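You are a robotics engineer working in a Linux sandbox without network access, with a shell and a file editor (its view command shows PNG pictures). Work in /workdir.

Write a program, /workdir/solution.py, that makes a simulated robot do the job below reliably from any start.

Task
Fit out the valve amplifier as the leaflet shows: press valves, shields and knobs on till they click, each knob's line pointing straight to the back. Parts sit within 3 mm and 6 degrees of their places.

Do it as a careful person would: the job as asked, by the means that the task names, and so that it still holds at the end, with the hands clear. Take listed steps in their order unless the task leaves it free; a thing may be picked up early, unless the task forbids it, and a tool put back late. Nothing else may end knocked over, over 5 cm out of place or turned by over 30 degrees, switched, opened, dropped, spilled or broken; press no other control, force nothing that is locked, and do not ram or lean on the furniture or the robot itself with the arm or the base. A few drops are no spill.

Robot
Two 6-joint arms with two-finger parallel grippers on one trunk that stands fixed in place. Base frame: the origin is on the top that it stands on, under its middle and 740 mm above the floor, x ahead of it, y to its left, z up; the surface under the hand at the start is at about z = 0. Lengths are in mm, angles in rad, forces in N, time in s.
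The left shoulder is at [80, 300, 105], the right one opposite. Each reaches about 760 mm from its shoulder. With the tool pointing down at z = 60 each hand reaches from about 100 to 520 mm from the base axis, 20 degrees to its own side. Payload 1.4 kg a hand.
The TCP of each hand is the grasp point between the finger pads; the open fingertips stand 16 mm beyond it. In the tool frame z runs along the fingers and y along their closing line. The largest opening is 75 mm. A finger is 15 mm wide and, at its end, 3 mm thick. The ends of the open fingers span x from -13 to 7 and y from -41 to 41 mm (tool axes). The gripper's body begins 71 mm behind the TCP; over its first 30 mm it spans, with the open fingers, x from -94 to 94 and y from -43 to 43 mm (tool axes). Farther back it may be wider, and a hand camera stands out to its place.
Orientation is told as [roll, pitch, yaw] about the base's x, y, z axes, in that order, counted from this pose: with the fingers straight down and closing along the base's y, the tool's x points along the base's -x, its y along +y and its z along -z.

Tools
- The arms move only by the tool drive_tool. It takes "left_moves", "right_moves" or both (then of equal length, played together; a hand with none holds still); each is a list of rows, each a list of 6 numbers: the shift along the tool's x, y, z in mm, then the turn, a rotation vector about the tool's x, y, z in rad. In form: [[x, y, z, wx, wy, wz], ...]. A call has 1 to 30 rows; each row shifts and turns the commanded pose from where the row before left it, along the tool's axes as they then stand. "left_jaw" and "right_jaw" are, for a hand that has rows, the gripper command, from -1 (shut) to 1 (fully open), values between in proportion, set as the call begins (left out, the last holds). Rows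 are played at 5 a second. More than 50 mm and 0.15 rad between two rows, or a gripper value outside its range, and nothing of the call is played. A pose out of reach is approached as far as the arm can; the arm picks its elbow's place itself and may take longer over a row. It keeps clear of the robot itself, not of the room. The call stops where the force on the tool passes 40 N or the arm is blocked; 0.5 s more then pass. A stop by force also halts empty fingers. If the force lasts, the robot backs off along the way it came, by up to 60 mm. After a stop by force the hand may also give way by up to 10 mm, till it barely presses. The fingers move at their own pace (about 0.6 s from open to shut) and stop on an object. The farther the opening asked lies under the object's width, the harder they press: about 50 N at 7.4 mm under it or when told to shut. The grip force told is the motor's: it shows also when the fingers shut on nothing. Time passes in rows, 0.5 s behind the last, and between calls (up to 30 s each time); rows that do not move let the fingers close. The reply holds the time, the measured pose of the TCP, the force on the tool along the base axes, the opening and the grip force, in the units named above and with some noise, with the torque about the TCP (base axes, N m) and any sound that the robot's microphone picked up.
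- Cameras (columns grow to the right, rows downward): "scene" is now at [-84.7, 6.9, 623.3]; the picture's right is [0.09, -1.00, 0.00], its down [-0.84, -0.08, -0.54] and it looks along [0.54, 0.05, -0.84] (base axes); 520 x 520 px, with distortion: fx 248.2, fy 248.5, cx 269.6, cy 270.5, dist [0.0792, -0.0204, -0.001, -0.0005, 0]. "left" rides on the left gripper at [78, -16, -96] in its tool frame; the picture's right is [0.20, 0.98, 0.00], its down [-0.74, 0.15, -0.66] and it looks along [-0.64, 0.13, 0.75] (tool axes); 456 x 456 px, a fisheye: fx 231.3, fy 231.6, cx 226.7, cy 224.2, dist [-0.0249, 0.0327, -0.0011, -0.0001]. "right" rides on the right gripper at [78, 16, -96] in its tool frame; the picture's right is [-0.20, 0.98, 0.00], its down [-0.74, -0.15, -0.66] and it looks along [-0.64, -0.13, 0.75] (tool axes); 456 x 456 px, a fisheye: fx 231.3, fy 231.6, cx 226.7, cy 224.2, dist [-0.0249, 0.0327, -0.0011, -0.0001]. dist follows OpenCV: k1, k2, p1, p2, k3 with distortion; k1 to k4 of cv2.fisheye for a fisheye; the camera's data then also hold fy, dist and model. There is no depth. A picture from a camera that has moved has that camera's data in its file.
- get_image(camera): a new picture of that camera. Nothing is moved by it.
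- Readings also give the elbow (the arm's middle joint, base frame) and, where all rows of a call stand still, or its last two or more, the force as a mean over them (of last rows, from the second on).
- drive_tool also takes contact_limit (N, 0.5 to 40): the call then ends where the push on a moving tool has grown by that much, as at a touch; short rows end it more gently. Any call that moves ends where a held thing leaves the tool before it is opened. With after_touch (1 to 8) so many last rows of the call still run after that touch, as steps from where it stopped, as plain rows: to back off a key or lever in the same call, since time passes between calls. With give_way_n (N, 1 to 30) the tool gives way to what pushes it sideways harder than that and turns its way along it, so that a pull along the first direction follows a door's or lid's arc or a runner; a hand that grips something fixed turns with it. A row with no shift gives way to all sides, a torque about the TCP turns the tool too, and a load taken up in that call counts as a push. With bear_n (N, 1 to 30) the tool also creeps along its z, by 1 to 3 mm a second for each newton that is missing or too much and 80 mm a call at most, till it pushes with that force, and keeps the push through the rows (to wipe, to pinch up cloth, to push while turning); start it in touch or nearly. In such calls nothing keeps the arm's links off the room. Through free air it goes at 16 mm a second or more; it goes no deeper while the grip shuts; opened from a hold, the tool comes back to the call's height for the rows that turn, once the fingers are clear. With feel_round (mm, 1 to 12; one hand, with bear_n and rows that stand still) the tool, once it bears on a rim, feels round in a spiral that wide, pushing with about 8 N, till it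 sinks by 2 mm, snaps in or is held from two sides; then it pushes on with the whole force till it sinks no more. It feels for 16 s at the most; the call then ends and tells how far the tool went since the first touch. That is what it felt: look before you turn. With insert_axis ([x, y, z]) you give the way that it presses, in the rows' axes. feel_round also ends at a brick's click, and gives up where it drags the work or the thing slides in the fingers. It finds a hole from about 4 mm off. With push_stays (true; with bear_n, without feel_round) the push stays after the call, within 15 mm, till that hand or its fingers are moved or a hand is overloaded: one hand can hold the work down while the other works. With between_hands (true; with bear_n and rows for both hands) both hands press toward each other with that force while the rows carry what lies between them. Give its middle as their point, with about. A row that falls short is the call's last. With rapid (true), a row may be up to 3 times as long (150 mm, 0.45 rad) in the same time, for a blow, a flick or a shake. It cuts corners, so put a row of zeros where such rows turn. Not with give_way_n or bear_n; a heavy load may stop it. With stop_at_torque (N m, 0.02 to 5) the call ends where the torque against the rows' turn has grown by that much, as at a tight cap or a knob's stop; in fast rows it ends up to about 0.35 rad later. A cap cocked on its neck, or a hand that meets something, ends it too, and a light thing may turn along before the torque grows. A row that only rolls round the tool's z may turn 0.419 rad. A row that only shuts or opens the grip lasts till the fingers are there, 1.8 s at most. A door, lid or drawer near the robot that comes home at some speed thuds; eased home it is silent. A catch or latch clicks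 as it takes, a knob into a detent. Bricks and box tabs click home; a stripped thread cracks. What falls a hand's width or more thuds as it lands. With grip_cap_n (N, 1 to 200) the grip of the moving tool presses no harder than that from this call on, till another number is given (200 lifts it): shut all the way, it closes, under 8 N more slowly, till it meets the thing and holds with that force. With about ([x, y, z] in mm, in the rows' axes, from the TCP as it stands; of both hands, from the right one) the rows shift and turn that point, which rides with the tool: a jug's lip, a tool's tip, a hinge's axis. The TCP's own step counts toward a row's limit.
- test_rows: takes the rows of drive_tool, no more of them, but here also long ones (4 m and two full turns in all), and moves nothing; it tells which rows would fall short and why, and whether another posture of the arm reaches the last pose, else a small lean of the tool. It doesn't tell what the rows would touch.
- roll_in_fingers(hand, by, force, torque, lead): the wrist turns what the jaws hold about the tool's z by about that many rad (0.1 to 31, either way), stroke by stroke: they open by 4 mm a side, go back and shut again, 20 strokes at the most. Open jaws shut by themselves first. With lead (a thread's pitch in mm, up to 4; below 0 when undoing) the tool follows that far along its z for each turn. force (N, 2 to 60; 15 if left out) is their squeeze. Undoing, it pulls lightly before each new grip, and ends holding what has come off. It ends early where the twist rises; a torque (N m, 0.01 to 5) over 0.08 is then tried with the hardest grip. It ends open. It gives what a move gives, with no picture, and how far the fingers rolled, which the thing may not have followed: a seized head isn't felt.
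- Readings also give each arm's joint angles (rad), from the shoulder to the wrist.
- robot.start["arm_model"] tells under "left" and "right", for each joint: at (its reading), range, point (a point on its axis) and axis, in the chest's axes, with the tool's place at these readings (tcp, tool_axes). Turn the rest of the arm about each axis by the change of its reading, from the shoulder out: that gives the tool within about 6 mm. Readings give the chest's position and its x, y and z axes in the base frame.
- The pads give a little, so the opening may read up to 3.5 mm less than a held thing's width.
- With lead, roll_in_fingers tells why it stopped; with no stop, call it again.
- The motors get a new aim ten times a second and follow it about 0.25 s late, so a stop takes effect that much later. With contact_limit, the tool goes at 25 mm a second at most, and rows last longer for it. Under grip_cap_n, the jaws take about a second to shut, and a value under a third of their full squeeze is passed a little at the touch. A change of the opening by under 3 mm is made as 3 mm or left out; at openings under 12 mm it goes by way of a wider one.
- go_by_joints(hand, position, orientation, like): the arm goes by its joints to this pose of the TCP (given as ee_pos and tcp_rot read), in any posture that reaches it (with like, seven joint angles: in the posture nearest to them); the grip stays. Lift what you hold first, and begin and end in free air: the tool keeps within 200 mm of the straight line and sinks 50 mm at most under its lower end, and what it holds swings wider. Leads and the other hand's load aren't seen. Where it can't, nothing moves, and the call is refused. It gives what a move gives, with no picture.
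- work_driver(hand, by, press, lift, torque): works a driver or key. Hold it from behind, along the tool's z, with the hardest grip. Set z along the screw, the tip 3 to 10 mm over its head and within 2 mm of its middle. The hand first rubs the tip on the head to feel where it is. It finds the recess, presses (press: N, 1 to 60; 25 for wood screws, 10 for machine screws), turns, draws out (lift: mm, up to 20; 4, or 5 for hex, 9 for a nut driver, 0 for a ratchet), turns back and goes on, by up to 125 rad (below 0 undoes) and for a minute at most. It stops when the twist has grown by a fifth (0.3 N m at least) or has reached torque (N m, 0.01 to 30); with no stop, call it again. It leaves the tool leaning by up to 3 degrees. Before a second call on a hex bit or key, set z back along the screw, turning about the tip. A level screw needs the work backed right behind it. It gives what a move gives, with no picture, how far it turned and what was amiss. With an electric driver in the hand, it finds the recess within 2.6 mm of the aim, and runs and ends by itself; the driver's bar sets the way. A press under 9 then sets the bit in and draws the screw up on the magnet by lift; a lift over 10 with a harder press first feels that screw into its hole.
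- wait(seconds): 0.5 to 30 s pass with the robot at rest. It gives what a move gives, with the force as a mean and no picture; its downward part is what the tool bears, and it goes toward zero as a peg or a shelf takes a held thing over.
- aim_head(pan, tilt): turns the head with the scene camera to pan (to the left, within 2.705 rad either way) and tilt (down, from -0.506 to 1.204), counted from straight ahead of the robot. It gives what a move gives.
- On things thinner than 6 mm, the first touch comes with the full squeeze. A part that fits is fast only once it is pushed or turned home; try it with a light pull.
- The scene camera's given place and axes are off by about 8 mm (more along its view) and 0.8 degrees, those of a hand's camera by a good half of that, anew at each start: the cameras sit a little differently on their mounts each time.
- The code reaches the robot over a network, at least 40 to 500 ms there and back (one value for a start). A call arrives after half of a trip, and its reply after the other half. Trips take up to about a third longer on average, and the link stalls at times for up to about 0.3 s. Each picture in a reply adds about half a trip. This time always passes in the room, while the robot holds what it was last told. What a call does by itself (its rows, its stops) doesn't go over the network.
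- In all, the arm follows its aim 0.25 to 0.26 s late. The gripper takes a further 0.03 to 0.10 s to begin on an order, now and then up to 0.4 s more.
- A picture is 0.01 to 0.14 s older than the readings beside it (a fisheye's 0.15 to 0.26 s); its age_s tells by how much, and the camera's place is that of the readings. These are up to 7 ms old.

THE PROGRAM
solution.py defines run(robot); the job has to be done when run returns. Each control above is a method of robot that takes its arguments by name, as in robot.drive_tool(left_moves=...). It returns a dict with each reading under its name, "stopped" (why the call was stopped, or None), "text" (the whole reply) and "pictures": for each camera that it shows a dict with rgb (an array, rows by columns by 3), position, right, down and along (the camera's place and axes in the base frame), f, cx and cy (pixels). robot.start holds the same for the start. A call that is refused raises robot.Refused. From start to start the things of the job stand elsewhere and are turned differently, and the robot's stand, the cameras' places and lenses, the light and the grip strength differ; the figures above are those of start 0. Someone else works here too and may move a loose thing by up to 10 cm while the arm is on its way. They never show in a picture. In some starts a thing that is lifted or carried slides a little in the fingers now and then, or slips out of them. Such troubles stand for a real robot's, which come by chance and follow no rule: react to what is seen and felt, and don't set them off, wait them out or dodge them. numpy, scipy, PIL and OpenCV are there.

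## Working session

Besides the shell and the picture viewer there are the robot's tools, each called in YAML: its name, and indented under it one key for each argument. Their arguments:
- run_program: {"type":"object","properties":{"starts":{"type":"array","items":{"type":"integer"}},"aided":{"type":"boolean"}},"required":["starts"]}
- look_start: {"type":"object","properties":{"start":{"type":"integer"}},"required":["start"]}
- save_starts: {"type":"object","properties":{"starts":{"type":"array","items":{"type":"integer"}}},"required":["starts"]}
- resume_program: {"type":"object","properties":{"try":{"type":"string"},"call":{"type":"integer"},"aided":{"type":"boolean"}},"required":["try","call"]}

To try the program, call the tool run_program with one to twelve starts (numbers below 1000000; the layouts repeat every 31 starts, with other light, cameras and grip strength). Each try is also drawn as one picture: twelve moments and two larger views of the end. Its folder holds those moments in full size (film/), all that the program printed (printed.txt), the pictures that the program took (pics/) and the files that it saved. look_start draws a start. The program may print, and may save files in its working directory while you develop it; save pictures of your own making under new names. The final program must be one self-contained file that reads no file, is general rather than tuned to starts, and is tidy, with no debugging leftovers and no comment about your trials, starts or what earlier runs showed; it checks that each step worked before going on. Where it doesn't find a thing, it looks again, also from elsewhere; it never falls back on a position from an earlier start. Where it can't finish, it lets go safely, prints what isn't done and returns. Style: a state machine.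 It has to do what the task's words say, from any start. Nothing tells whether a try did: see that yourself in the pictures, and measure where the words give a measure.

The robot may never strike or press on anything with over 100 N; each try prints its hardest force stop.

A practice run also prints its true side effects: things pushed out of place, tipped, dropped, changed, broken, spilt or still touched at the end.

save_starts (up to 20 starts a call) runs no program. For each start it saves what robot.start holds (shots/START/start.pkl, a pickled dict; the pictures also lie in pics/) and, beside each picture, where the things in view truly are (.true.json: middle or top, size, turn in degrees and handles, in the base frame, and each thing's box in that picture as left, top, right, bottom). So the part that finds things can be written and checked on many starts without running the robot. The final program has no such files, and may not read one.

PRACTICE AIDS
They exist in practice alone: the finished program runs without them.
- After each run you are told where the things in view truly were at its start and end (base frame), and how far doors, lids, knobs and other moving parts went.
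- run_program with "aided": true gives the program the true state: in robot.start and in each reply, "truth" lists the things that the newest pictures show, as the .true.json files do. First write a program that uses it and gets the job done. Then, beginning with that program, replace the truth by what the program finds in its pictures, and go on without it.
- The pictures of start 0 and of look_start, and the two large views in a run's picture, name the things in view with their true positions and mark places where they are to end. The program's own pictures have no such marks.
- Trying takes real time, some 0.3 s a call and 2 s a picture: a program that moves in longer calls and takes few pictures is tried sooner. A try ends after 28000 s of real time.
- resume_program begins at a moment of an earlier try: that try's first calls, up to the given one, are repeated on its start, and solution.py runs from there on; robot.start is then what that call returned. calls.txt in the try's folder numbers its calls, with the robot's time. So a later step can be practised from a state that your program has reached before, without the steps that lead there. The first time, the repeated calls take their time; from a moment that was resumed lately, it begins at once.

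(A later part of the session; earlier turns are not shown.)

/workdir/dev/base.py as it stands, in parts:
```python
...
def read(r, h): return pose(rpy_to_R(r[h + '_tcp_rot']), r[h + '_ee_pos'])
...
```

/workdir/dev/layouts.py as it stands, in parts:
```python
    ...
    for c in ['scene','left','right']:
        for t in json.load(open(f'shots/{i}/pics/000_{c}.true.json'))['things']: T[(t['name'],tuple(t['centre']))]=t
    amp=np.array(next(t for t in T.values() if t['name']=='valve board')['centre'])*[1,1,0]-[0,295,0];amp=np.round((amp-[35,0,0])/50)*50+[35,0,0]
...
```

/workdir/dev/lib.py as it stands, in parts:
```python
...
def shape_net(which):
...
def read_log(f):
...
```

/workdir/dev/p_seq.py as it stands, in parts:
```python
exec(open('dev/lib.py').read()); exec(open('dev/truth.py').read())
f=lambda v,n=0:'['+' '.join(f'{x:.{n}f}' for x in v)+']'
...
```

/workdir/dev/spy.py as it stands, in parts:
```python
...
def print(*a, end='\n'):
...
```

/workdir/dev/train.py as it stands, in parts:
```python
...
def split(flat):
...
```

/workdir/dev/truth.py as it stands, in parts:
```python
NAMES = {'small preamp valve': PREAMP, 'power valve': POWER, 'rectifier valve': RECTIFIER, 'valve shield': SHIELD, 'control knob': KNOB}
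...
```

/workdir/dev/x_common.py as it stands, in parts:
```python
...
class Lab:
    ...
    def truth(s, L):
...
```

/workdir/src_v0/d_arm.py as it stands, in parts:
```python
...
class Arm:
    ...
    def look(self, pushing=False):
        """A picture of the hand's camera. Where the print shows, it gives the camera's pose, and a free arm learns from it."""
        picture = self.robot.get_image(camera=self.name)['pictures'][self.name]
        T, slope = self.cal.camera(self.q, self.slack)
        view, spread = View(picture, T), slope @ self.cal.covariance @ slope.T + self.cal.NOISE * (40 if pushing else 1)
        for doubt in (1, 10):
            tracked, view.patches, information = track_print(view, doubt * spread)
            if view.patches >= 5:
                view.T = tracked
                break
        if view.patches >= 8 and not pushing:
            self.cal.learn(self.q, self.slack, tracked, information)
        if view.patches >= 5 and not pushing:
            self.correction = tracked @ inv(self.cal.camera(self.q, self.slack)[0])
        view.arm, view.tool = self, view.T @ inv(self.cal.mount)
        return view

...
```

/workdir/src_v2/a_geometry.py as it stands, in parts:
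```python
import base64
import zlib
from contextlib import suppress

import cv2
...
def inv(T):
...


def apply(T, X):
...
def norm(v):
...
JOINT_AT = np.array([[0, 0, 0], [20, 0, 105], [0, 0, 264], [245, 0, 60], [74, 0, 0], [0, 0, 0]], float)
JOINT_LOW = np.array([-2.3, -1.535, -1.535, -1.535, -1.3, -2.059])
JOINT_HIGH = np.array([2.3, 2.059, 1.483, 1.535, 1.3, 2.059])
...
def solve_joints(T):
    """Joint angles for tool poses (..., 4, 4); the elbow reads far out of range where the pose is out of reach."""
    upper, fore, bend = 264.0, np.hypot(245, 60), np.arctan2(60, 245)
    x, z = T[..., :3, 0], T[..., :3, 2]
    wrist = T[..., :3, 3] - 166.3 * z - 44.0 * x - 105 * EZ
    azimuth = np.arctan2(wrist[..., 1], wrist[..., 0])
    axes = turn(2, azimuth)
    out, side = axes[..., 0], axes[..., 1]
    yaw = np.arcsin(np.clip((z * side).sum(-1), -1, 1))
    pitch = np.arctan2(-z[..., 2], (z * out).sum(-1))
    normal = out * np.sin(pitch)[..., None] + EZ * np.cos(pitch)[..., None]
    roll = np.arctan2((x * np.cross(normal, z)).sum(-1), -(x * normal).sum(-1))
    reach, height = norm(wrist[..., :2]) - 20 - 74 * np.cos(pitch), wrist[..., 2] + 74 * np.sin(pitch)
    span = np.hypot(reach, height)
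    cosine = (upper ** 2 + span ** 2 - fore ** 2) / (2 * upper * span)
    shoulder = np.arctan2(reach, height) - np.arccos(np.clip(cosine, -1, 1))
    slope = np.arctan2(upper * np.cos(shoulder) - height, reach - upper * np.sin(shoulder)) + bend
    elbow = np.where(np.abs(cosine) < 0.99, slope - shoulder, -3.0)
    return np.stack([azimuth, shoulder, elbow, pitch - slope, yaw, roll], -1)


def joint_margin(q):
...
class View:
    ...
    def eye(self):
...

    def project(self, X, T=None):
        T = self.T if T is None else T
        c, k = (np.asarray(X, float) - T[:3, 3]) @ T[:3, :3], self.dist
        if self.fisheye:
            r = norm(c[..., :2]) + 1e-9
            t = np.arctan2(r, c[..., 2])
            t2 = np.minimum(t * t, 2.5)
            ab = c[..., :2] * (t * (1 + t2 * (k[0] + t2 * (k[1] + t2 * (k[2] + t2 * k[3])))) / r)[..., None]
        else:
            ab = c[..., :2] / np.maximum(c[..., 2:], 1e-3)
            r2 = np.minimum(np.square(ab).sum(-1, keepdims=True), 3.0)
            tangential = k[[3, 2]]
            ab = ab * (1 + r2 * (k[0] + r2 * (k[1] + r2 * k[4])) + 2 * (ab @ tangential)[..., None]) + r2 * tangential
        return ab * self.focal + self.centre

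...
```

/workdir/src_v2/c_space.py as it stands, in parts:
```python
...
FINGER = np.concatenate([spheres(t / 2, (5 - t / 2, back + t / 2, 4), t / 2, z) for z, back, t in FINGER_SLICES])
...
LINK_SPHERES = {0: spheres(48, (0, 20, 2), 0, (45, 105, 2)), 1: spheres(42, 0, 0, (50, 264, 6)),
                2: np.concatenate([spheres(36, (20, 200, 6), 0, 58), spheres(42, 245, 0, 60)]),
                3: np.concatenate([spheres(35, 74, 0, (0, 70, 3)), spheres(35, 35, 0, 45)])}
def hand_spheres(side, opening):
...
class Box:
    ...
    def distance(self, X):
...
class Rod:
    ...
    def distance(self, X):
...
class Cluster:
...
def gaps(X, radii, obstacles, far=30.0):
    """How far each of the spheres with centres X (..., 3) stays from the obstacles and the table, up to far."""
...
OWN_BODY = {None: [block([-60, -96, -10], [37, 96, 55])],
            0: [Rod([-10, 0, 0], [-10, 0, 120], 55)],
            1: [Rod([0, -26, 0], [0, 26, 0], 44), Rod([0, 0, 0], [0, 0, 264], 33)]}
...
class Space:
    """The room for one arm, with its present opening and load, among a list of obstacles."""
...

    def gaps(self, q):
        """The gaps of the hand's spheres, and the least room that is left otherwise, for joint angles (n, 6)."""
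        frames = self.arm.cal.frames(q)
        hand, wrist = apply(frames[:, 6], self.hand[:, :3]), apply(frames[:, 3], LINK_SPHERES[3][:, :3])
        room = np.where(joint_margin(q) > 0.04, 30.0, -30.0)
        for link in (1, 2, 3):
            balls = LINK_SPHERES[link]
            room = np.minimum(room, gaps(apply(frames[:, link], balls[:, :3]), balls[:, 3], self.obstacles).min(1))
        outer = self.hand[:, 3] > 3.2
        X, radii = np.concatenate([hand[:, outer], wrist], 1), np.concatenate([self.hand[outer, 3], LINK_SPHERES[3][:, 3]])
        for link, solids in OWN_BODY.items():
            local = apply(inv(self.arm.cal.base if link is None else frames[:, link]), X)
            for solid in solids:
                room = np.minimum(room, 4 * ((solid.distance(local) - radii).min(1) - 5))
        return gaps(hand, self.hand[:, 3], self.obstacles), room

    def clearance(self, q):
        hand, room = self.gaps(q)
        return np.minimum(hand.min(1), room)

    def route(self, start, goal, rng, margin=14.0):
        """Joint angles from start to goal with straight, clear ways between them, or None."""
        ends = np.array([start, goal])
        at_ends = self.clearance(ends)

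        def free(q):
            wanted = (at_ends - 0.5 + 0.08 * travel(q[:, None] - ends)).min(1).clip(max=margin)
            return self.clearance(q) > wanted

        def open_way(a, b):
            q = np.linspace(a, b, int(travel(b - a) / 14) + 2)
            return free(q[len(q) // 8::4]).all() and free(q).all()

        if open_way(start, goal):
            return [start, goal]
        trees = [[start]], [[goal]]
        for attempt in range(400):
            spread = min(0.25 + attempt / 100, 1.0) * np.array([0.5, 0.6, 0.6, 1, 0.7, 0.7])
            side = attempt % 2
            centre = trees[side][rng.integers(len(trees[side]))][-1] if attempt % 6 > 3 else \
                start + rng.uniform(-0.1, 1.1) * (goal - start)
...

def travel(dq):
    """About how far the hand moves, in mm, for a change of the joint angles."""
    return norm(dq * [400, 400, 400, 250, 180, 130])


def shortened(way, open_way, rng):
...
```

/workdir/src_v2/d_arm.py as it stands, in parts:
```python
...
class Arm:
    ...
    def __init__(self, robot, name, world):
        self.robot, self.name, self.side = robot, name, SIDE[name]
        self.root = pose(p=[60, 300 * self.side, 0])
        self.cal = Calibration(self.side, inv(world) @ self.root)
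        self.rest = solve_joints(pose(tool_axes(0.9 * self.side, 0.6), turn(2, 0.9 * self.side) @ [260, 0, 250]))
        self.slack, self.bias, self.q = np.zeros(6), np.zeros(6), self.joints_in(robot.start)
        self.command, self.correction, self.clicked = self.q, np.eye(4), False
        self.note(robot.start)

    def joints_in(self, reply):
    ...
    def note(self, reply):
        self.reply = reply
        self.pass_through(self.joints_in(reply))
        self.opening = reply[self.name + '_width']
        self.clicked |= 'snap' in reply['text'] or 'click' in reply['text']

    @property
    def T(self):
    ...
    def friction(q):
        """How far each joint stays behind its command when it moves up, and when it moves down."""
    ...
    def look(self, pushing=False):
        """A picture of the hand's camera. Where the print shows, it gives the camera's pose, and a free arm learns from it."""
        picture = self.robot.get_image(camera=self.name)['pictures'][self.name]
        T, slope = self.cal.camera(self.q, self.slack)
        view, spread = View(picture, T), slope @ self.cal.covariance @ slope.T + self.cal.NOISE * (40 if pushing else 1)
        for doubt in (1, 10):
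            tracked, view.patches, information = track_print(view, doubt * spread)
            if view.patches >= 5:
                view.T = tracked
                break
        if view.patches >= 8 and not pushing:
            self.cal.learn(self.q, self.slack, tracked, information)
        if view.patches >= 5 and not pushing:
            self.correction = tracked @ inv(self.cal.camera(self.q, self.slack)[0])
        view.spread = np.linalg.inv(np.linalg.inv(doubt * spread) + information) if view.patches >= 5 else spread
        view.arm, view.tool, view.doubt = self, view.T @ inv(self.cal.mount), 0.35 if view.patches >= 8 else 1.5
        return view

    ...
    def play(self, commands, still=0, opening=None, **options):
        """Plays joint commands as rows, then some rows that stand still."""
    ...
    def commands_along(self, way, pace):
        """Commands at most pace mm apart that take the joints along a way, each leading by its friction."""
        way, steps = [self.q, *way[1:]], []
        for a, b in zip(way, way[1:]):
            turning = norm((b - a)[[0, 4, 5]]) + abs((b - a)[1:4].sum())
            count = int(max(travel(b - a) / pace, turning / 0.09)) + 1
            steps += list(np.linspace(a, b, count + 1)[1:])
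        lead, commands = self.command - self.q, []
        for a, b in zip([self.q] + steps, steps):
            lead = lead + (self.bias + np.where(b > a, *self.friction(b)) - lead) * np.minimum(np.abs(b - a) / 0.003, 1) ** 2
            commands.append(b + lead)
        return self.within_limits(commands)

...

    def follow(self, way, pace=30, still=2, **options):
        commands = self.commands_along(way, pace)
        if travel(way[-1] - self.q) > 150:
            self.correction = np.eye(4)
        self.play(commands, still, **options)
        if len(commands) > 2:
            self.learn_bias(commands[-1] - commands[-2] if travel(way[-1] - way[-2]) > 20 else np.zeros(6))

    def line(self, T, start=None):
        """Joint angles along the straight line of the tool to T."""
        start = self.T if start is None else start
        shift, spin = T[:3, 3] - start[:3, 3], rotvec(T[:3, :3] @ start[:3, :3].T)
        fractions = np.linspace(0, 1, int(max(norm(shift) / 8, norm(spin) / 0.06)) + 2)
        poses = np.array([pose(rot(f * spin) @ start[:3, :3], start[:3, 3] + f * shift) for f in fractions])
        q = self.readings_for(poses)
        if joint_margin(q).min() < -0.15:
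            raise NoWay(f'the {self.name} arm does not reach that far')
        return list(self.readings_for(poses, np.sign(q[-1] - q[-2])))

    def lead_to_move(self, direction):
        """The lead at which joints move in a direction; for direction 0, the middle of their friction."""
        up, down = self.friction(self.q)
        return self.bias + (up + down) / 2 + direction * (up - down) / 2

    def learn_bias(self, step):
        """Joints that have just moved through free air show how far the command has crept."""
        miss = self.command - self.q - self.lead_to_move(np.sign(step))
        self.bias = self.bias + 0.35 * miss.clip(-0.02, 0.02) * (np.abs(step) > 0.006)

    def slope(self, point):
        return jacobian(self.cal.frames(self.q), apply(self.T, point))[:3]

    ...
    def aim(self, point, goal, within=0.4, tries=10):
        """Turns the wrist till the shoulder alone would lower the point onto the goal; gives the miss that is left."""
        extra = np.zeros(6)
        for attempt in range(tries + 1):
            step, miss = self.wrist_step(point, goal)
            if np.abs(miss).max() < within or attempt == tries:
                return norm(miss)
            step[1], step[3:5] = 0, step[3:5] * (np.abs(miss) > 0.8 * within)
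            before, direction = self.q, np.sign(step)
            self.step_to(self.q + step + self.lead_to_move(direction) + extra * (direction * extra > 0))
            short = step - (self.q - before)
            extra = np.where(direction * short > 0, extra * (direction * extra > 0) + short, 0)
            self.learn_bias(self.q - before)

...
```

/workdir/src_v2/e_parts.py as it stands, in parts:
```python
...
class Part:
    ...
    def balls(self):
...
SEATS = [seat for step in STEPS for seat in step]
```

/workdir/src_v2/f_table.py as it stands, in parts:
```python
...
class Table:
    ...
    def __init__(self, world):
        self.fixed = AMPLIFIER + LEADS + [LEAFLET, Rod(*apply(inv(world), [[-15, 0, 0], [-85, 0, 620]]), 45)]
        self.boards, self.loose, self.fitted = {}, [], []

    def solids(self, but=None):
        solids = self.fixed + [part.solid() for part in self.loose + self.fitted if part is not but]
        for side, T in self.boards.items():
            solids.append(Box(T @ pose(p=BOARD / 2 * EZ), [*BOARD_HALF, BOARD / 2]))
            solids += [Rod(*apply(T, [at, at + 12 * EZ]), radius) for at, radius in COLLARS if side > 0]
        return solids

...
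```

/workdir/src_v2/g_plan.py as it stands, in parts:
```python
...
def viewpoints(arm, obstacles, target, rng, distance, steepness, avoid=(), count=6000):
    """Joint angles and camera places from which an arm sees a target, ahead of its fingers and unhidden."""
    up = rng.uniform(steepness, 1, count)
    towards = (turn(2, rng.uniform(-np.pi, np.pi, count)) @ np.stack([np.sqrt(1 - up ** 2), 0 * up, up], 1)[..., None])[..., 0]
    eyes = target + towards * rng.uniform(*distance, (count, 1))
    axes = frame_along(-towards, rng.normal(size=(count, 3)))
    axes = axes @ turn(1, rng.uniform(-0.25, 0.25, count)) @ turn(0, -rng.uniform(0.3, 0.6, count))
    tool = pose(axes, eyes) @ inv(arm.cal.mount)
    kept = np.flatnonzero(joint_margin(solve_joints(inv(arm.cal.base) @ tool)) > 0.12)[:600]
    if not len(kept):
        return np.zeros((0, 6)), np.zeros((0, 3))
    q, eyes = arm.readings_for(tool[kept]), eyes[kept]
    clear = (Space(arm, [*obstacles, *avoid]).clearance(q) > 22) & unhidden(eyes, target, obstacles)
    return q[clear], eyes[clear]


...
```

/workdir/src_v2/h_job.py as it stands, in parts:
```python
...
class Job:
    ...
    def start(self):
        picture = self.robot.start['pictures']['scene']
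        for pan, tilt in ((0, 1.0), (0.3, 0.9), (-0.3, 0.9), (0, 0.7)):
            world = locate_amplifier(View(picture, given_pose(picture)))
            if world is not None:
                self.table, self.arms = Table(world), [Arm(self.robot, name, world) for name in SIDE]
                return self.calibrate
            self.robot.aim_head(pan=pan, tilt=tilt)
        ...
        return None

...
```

```bash
cd /workdir && cat > dev/ed.py <<'E'
class Ed:
    def __init__(s,f): s.f=f if '/' in f else next(iter(__import__('glob').glob(f'/workdir/src/{f}_*.py')));s.s=open(s.f).read()
    def rep(s,a,b,n=1):
        assert s.s.count(a)==n or n==0 and a in s.s,(s.f,s.s.count(a),a);s.s=s.s.replace(a,b);return s
    def between(s,a,b,new):
        i=s.s.index(a);j=s.s.index(b,i) if b else len(s.s);s.s=s.s[:i]+new+s.s[j:];return s
    def save(s): open(s.f,'w').write(s.s)
E
cat > /tmp/e.py <<'E'
exec(open('/workdir/dev/ed.py').read())
e=Ed('a')
e.rep("import base64\nimport zlib\n","import base64\nimport copy\nimport zlib\n")
e.rep("JOINT_LOW = np.array([-2.3, -1.535, -1.535,","JOINT_LOW = np.array([-2.3, -1.535, -0.95,")
e.rep('''the elbow reads far out of range where the pose is out of reach."""''','''where a pose is out of reach, the elbow is out of range."""''')
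e.rep('''    elbow = np.where(np.abs(cosine) < 0.99, slope - shoulder, -3.0)
    return np.stack([azimuth, shoulder, elbow, pitch''','''    return np.stack([azimuth, shoulder, slope - shoulder, pitch''')
e.rep('''    def project(self, X, T=None):''','''    def within(self, frame):
        """The same view, told in another frame."""
        view = copy.copy(self)
        view.T = inv(frame) @ self.T
        return view

    def project(self, X, T=None):''')
e.save()

e=Ed('c')
e.between("    def gaps(self, q):","def travel(dq)",'''    def gaps(self, q):
        """For joint angles (n, 6): the gaps of the hand's spheres, and the least of the links' and on the own arm."""
        frames = self.arm.cal.frames(q)
        hand, wrist = apply(frames[:, 6], self.hand[:, :3]), apply(frames[:, 3], LINK_SPHERES[3][:, :3])
        room = np.min([gaps(apply(frames[:, link], LINK_SPHERES[link][:, :3]), LINK_SPHERES[link][:, 3], self.obstacles).min(1)
                       for link in (1, 2, 3)], 0)
        outer = self.hand[:, 3] > 6
        X, radii = np.concatenate([hand[:, outer], wrist], 1), np.concatenate([self.hand[outer, 3], LINK_SPHERES[3][:, 3]])
        for link, solids in OWN_BODY.items():
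            local = apply(inv(self.arm.cal.base if link is None else frames[:, link]), X)
            for solid in solids:
                room = np.minimum(room, 4 * ((solid.distance(local) - radii).min(1) - 9))
        return gaps(hand, self.hand[:, 3], self.obstacles), room

    def clearances(self, q):
        """The room of the fingers, of the rest of the hand with its load, of the links, and within the joints' ranges."""
        hand, room = self.gaps(q)
        return np.column_stack([hand[:, :2 * len(FINGER)].min(1), hand[:, 2 * len(FINGER):].min(1), room, 400 * joint_margin(q)])

    def route(self, start, goal, rng, margin=14.0):
        """Joint angles from start to goal with straight, clear ways between them, or None."""
        ends = np.array([start, goal])
        at_ends = self.clearances(ends)

        def free(q):
            wanted = (at_ends - 0.5 + 0.08 * travel(q[:, None] - ends)[..., None]).min(1).clip(max=margin)
            return (self.clearances(q) > wanted).all(1)

        def open_way(a, b):
            q = np.linspace(a, b, int(travel(b - a) / 14) + 2)
            return free(q[len(q) // 8::4]).all() and free(q).all()

        if open_way(start, goal):
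            return [start, goal]
        trees = [[start]], [[goal]]
        for attempt in range(300):
            spread = min(0.15 + attempt / 100, 1.0) * np.array([0.5, 0.6, 0.6, 1, 0.7, 0.7])
            side = attempt % 2
            centre = trees[side][rng.integers(len(trees[side]))][-1] if attempt % 6 > 3 else \\
                start + rng.uniform(-0.1, 1.1) * (goal - start)
            choices = centre + spread * (rng.normal(size=(6, 6)) - [0, 0.5, 0.5, 0, 0, 0])
            for q in choices[free(choices)][:1]:
                nearest = [min(tree, key=lambda way: travel(way[-1] - q)) for tree in trees]
                linked = [open_way(way[-1], q) for way in nearest]
                if all(linked):
                    return shortened(nearest[0] + [q] + nearest[1][::-1], open_way, rng)
                for tree, way, reached in zip(trees, nearest, linked):
                    if reached:
                        tree.append(way + [q])
        return None


''')
e.save()

e=Ed('d')
e.rep("self.slack, self.bias, self.q = np.zeros(6), np.zeros(6), self.joints_in(robot.start)\n        self.command, self.correction, self.clicked = self.q, np.eye(4), False",
      "self.slack, self.q = np.zeros(6), self.joints_in(robot.start)\n        self.command, self.correction, self.clicked, self.popped = self.q, np.eye(4), False, False")
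e.rep("""'click' in reply['text']\n""","""'click' in reply['text']\n        self.popped |= 'heard: pop' in reply['text']\n""")
e.rep("view.arm, view.tool, view.doubt = self, view.T @ inv(self.cal.mount), 0.35 if view.patches >= 8 else 1.5","view.arm, view.tool = self, view.T @ inv(self.cal.mount)\n        view.doubt = 0.35 if view.patches >= 8 else 0.7 if view.patches >= 5 else 3.0 if pushing else 1.4")
e.rep("        view.spread = np.linalg.inv(np.linalg.inv(doubt * spread) + information) if view.patches >= 5 else spread\n","")
e.rep("(self.bias + np.where(b > a, *self.friction(b)) - lead)","(np.where(b > a, *self.friction(b)) - lead)")
e.between("    def follow(self","    def line(self",'''    def follow(self, way, pace=30, **options):
        commands = self.commands_along(way, pace)
        if travel(way[-1] - self.q) > 150:
            self.correction = np.eye(4)
        self.play(commands, 2, **options)
        if len(commands) > 2 and travel(way[-1] - way[-2]) > 20:
            self.recall_command(commands[-1] - commands[-2])

    def glide(self, way, **options):
        """Follows a way through free air, at whose end the command can't be farther off than the friction holds it."""
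        for _ in range(3):
            self.follow(way, **options)
            up, down = self.friction(self.q)
            self.command = self.q + (self.command - self.q).clip(down - 0.004, up + 0.004)
            if travel(way[-1] - self.q) < 9:
                return
            way = [self.q, way[-1]]

''')
e.rep("return self.bias + (up + down) / 2","return (up + down) / 2")
e.between("    def learn_bias","    def slope",'''    def recall_command(self, step):
        """Rows only tell steps, so the reckoned command drifts; joints that have just moved show where it truly is."""
        miss = self.command - self.q - self.lead_to_move(np.sign(step))
        self.command = self.command - 0.35 * miss.clip(-0.02, 0.02) * (np.abs(step) > 0.006)

''')
e.rep("self.learn_bias(self.q - before)","self.recall_command(self.q - before)")
e.between("    def solids(self",None,'''    def solids(self, q=None, opening=None, margin=18.0):
        """The arm as an obstacle."""
        frames = self.cal.frames(self.q if q is None else q)
        groups = [(frames[link], balls) for link, balls in LINK_SPHERES.items()]
        groups.append((frames[6], hand_spheres(self.side, self.opening if opening is None else opening)))
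        return [Cluster(np.column_stack([apply(T, balls[:, :3]), balls[:, 3] + margin])) for T, balls in groups]
''')
e.save()
e=Ed('f_table'[0]+'_table'[:0]) if 0 else Ed('/workdir/src/f_table.py')
e.rep("[-85, 0, 620]]), 45)","[-85, 0, 620]]), 70)")
e.save()
e=Ed('g')
e.rep("(Space(arm, [*obstacles, *avoid]).clearance(q) > 22)","(Space(arm, [*obstacles, *avoid]).clearances(q).min(1) > 22)")
e.save()
E
python3 /tmp/e.py && cat > dev/mk_layouts.py <<'E'
exec(open('dev/lib.py').read()); exec(open('dev/truth.py').read())
out={};logs={int(f.split('start')[1].split('.')[0])%31:f for f in sorted(glob.glob('data/0*_start*'))}
for i in range(31):
    T={}
    for c in ['scene','left','right']:
        for t in json.load(open(f'shots/{i}/pics/000_{c}.true.json'))['things']: T[(t['name'],tuple(t['centre']))]=t
    T=list(T.values());ch=next(t for t in T if 'chassis' in t['name']);amp=np.array([np.round((ch['centre'][0]-35)/50)*50+35,np.round(ch['centre'][1]/50)*50,0])
    if i in logs:
        for e in [e for e in read_log(logs[i]) if e['tag'] in('survey','cal','calibrate')][:70]:
            for t in e['truth']:
                if not any(o['name']==t['name'] and norm(np.subtract(o['centre'],t['centre']))<25 for o in T) and sum(o['name']==t['name'] for o in T)<sum(s.kind is NAMES.get(t['name']) for s in SEATS): T.append(t)
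    P=[(t['name'],np.array(t['centre'])-amp,t['tilt'],t['yaw']) for t in T if t['name'] in NAMES];out[i]=(amp,P)
    print(i,amp[:2],len(P),end='; ')
pickle.dump(out,open('data/layouts.tab','wb'))
E
python3 dev/mk_layouts.py
```

```text
Traceback (most recent call last):
  File "/workdir/dev/mk_layouts.py", line 7, in <module>
    T=list(T.values());ch=next(t for t in T if 'chassis' in t['name']);amp=np.array([np.round((ch['centre'][0]-35)/50)*50+35,np.round(ch['centre'][1]/50)*50,0])
                          ~~~~^^^^^^^^^^^^^^^^^^^^^^^^^^^^^^^^^^^^^^^^
StopIteration
```

```bash
cd /workdir && tail -3 data/net1.log && ls -la src dev && wc -l src/*.py && cat build.py
```

```text
2000 164s ce 1.030 err 4.33 pooled [2.27 4.73 2.72 5.09]
4000 304s ce 0.604 err 2.87 pooled [1.75 3.15 2.02 3.38]
6000 472s ce 0.530 err 2.53 pooled [1.59 2.79 1.81 2.93]
dev:
total 48988
drwxr-xr-x  2 agent agent     4096 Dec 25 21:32 .
drwxr-xr-x 13 agent agent     4096 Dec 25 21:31 ..
-rw-r--r--  1 agent agent     2906 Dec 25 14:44 amp.py
-rw-r--r--  1 agent agent     8228 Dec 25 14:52 base.py
-rw-r--r--  1 agent agent   858339 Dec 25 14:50 cal.pkl
-rw-r--r--  1 agent agent     1289 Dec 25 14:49 cal1.py
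-rw-r--r--  1 agent agent     2667 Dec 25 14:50 cal2.py
-rw-r--r--  1 agent agent     6767 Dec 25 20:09 collect.py
-rw-r--r--  1 agent agent      428 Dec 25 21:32 ed.py
-rw-r--r--  1 agent agent     1241 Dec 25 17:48 embed.py
-rw-r--r--  1 agent agent      553 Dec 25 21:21 flip.py
-rw-r--r--  1 agent agent     1896 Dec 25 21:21 flips.txt
-rw-r--r--  1 agent agent     1964 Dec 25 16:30 lab0.py
-rw-r--r--  1 agent agent      285 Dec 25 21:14 label_all.sh
-rw-r--r--  1 agent agent    10925 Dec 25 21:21 labels.py
-rw-r--r--  1 agent agent     1806 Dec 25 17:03 labels0.py
-rw-r--r--  1 agent agent      918 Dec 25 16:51 layouts.py
-rw-r--r--  1 agent agent      894 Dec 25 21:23 lib.py
-rw-r--r--  1 agent agent   788964 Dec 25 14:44 map.pkl
-rw-r--r--  1 agent agent 24518214 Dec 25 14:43 map0.pkl
-rw-r--r--  1 agent agent     2886 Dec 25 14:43 meas.py
-rw-r--r--  1 agent agent     1076 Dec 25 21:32 mk_layouts.py
-rw-r--r--  1 agent agent     2275 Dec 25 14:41 mkmap.py
-rw-r--r--  1 agent agent     2537 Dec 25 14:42 mkmap2.py
-rw-r--r--  1 agent agent     2542 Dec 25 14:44 mkmap3.py
-rw-r--r--  1 agent agent      137 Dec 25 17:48 names.py
-rw-r--r--  1 agent agent      697 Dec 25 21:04 notes.sh
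-rw-r--r--  1 agent agent      968 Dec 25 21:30 p_seq.py
-rw-r--r--  1 agent agent      257 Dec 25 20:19 pack.py
-rw-r--r--  1 agent agent 23729332 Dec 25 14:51 pics1.pkl
-rw-r--r--  1 agent agent     1539 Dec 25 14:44 print.b64
-rw-r--r--  1 agent agent      603 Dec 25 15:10 show.py
-rw-r--r--  1 agent agent     5690 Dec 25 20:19 spy.py
-rw-r--r--  1 agent agent     1183 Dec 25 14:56 stiff.py
-rw-r--r--  1 agent agent     1532 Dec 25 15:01 t_cal.py
-rw-r--r--  1 agent agent     2191 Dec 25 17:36 t_find.py
-rw-r--r--  1 agent agent     1678 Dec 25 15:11 t_fric.py
-rw-r--r--  1 agent agent     1637 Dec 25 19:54 t_held.py
-rw-r--r--  1 agent agent      849 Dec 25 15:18 t_id.py
-rw-r--r--  1 agent agent     1751 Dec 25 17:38 t_plan.py
-rw-r--r--  1 agent agent     1748 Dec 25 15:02 t_self.py
-rw-r--r--  1 agent agent     1393 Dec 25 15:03 t_self2.py
-rw-r--r--  1 agent agent    11133 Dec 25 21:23 train.py
-rw-r--r--  1 agent agent    10277 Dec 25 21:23 train_v0.py
-rw-r--r--  1 agent agent     2358 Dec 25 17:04 truth.py
-rw-r--r--  1 agent agent      744 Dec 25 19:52 v_al.py
-rw-r--r--  1 agent agent      791 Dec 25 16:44 v_knob.py
-rw-r--r--  1 agent agent     1101 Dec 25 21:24 v_lab.py
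-rw-r--r--  1 agent agent      937 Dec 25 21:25 v_seq.py
-rw-r--r--  1 agent agent     1464 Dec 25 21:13 v_tracks.py
-rw-r--r--  1 agent agent     1703 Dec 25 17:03 vis.py
-rw-r--r--  1 agent agent     3373 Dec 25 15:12 x1.py
-rw-r--r--  1 agent agent     1844 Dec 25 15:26 x2.py
-rw-r--r--  1 agent agent     4029 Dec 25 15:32 x3.py
-rw-r--r--  1 agent agent     6224 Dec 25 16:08 x4.py
-rw-r--r--  1 agent agent     5607 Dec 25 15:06 x_common.py

src:
total 172
drwxr-xr-x  2 agent agent  4096 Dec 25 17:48 .
drwxr-xr-x 13 agent agent  4096 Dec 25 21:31 ..
-rw-r--r--  1 agent agent  8702 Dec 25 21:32 a_geometry.py
-rw-r--r--  1 agent agent 11685 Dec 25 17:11 b_amp.py
-rw-r--r--  1 agent agent  8326 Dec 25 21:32 c_space.py
-rw-r--r--  1 agent agent 12187 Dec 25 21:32 d_arm.py
-rw-r--r--  1 agent agent  3053 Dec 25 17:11 e_parts.py
-rw-r--r--  1 agent agent  7398 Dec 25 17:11 f_sight.py
-rw-r--r--  1 agent agent  6557 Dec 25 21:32 f_table.py
-rw-r--r--  1 agent agent  8153 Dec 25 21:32 g_plan.py
-rw-r--r--  1 agent agent 21376 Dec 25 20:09 h_job.py
-rw-r--r--  1 agent agent 62475 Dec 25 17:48 w_weights.py
   233 src/a_geometry.py
   212 src/b_amp.py
   165 src/c_space.py
   236 src/d_arm.py
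    73 src/e_parts.py
   144 src/f_sight.py
   115 src/f_table.py
   147 src/g_plan.py
   423 src/h_job.py
   486 src/w_weights.py
  2234 total
import glob,sys
parts=[open(f).read() for f in sorted(glob.glob('/workdir/src/[a-x]_*.py'))]
for f in sys.argv[1:]: parts.append(open(f).read())
open('/workdir/solution.py','w').write(''.join(parts))
compile(''.join(parts),'solution.py','exec')
```

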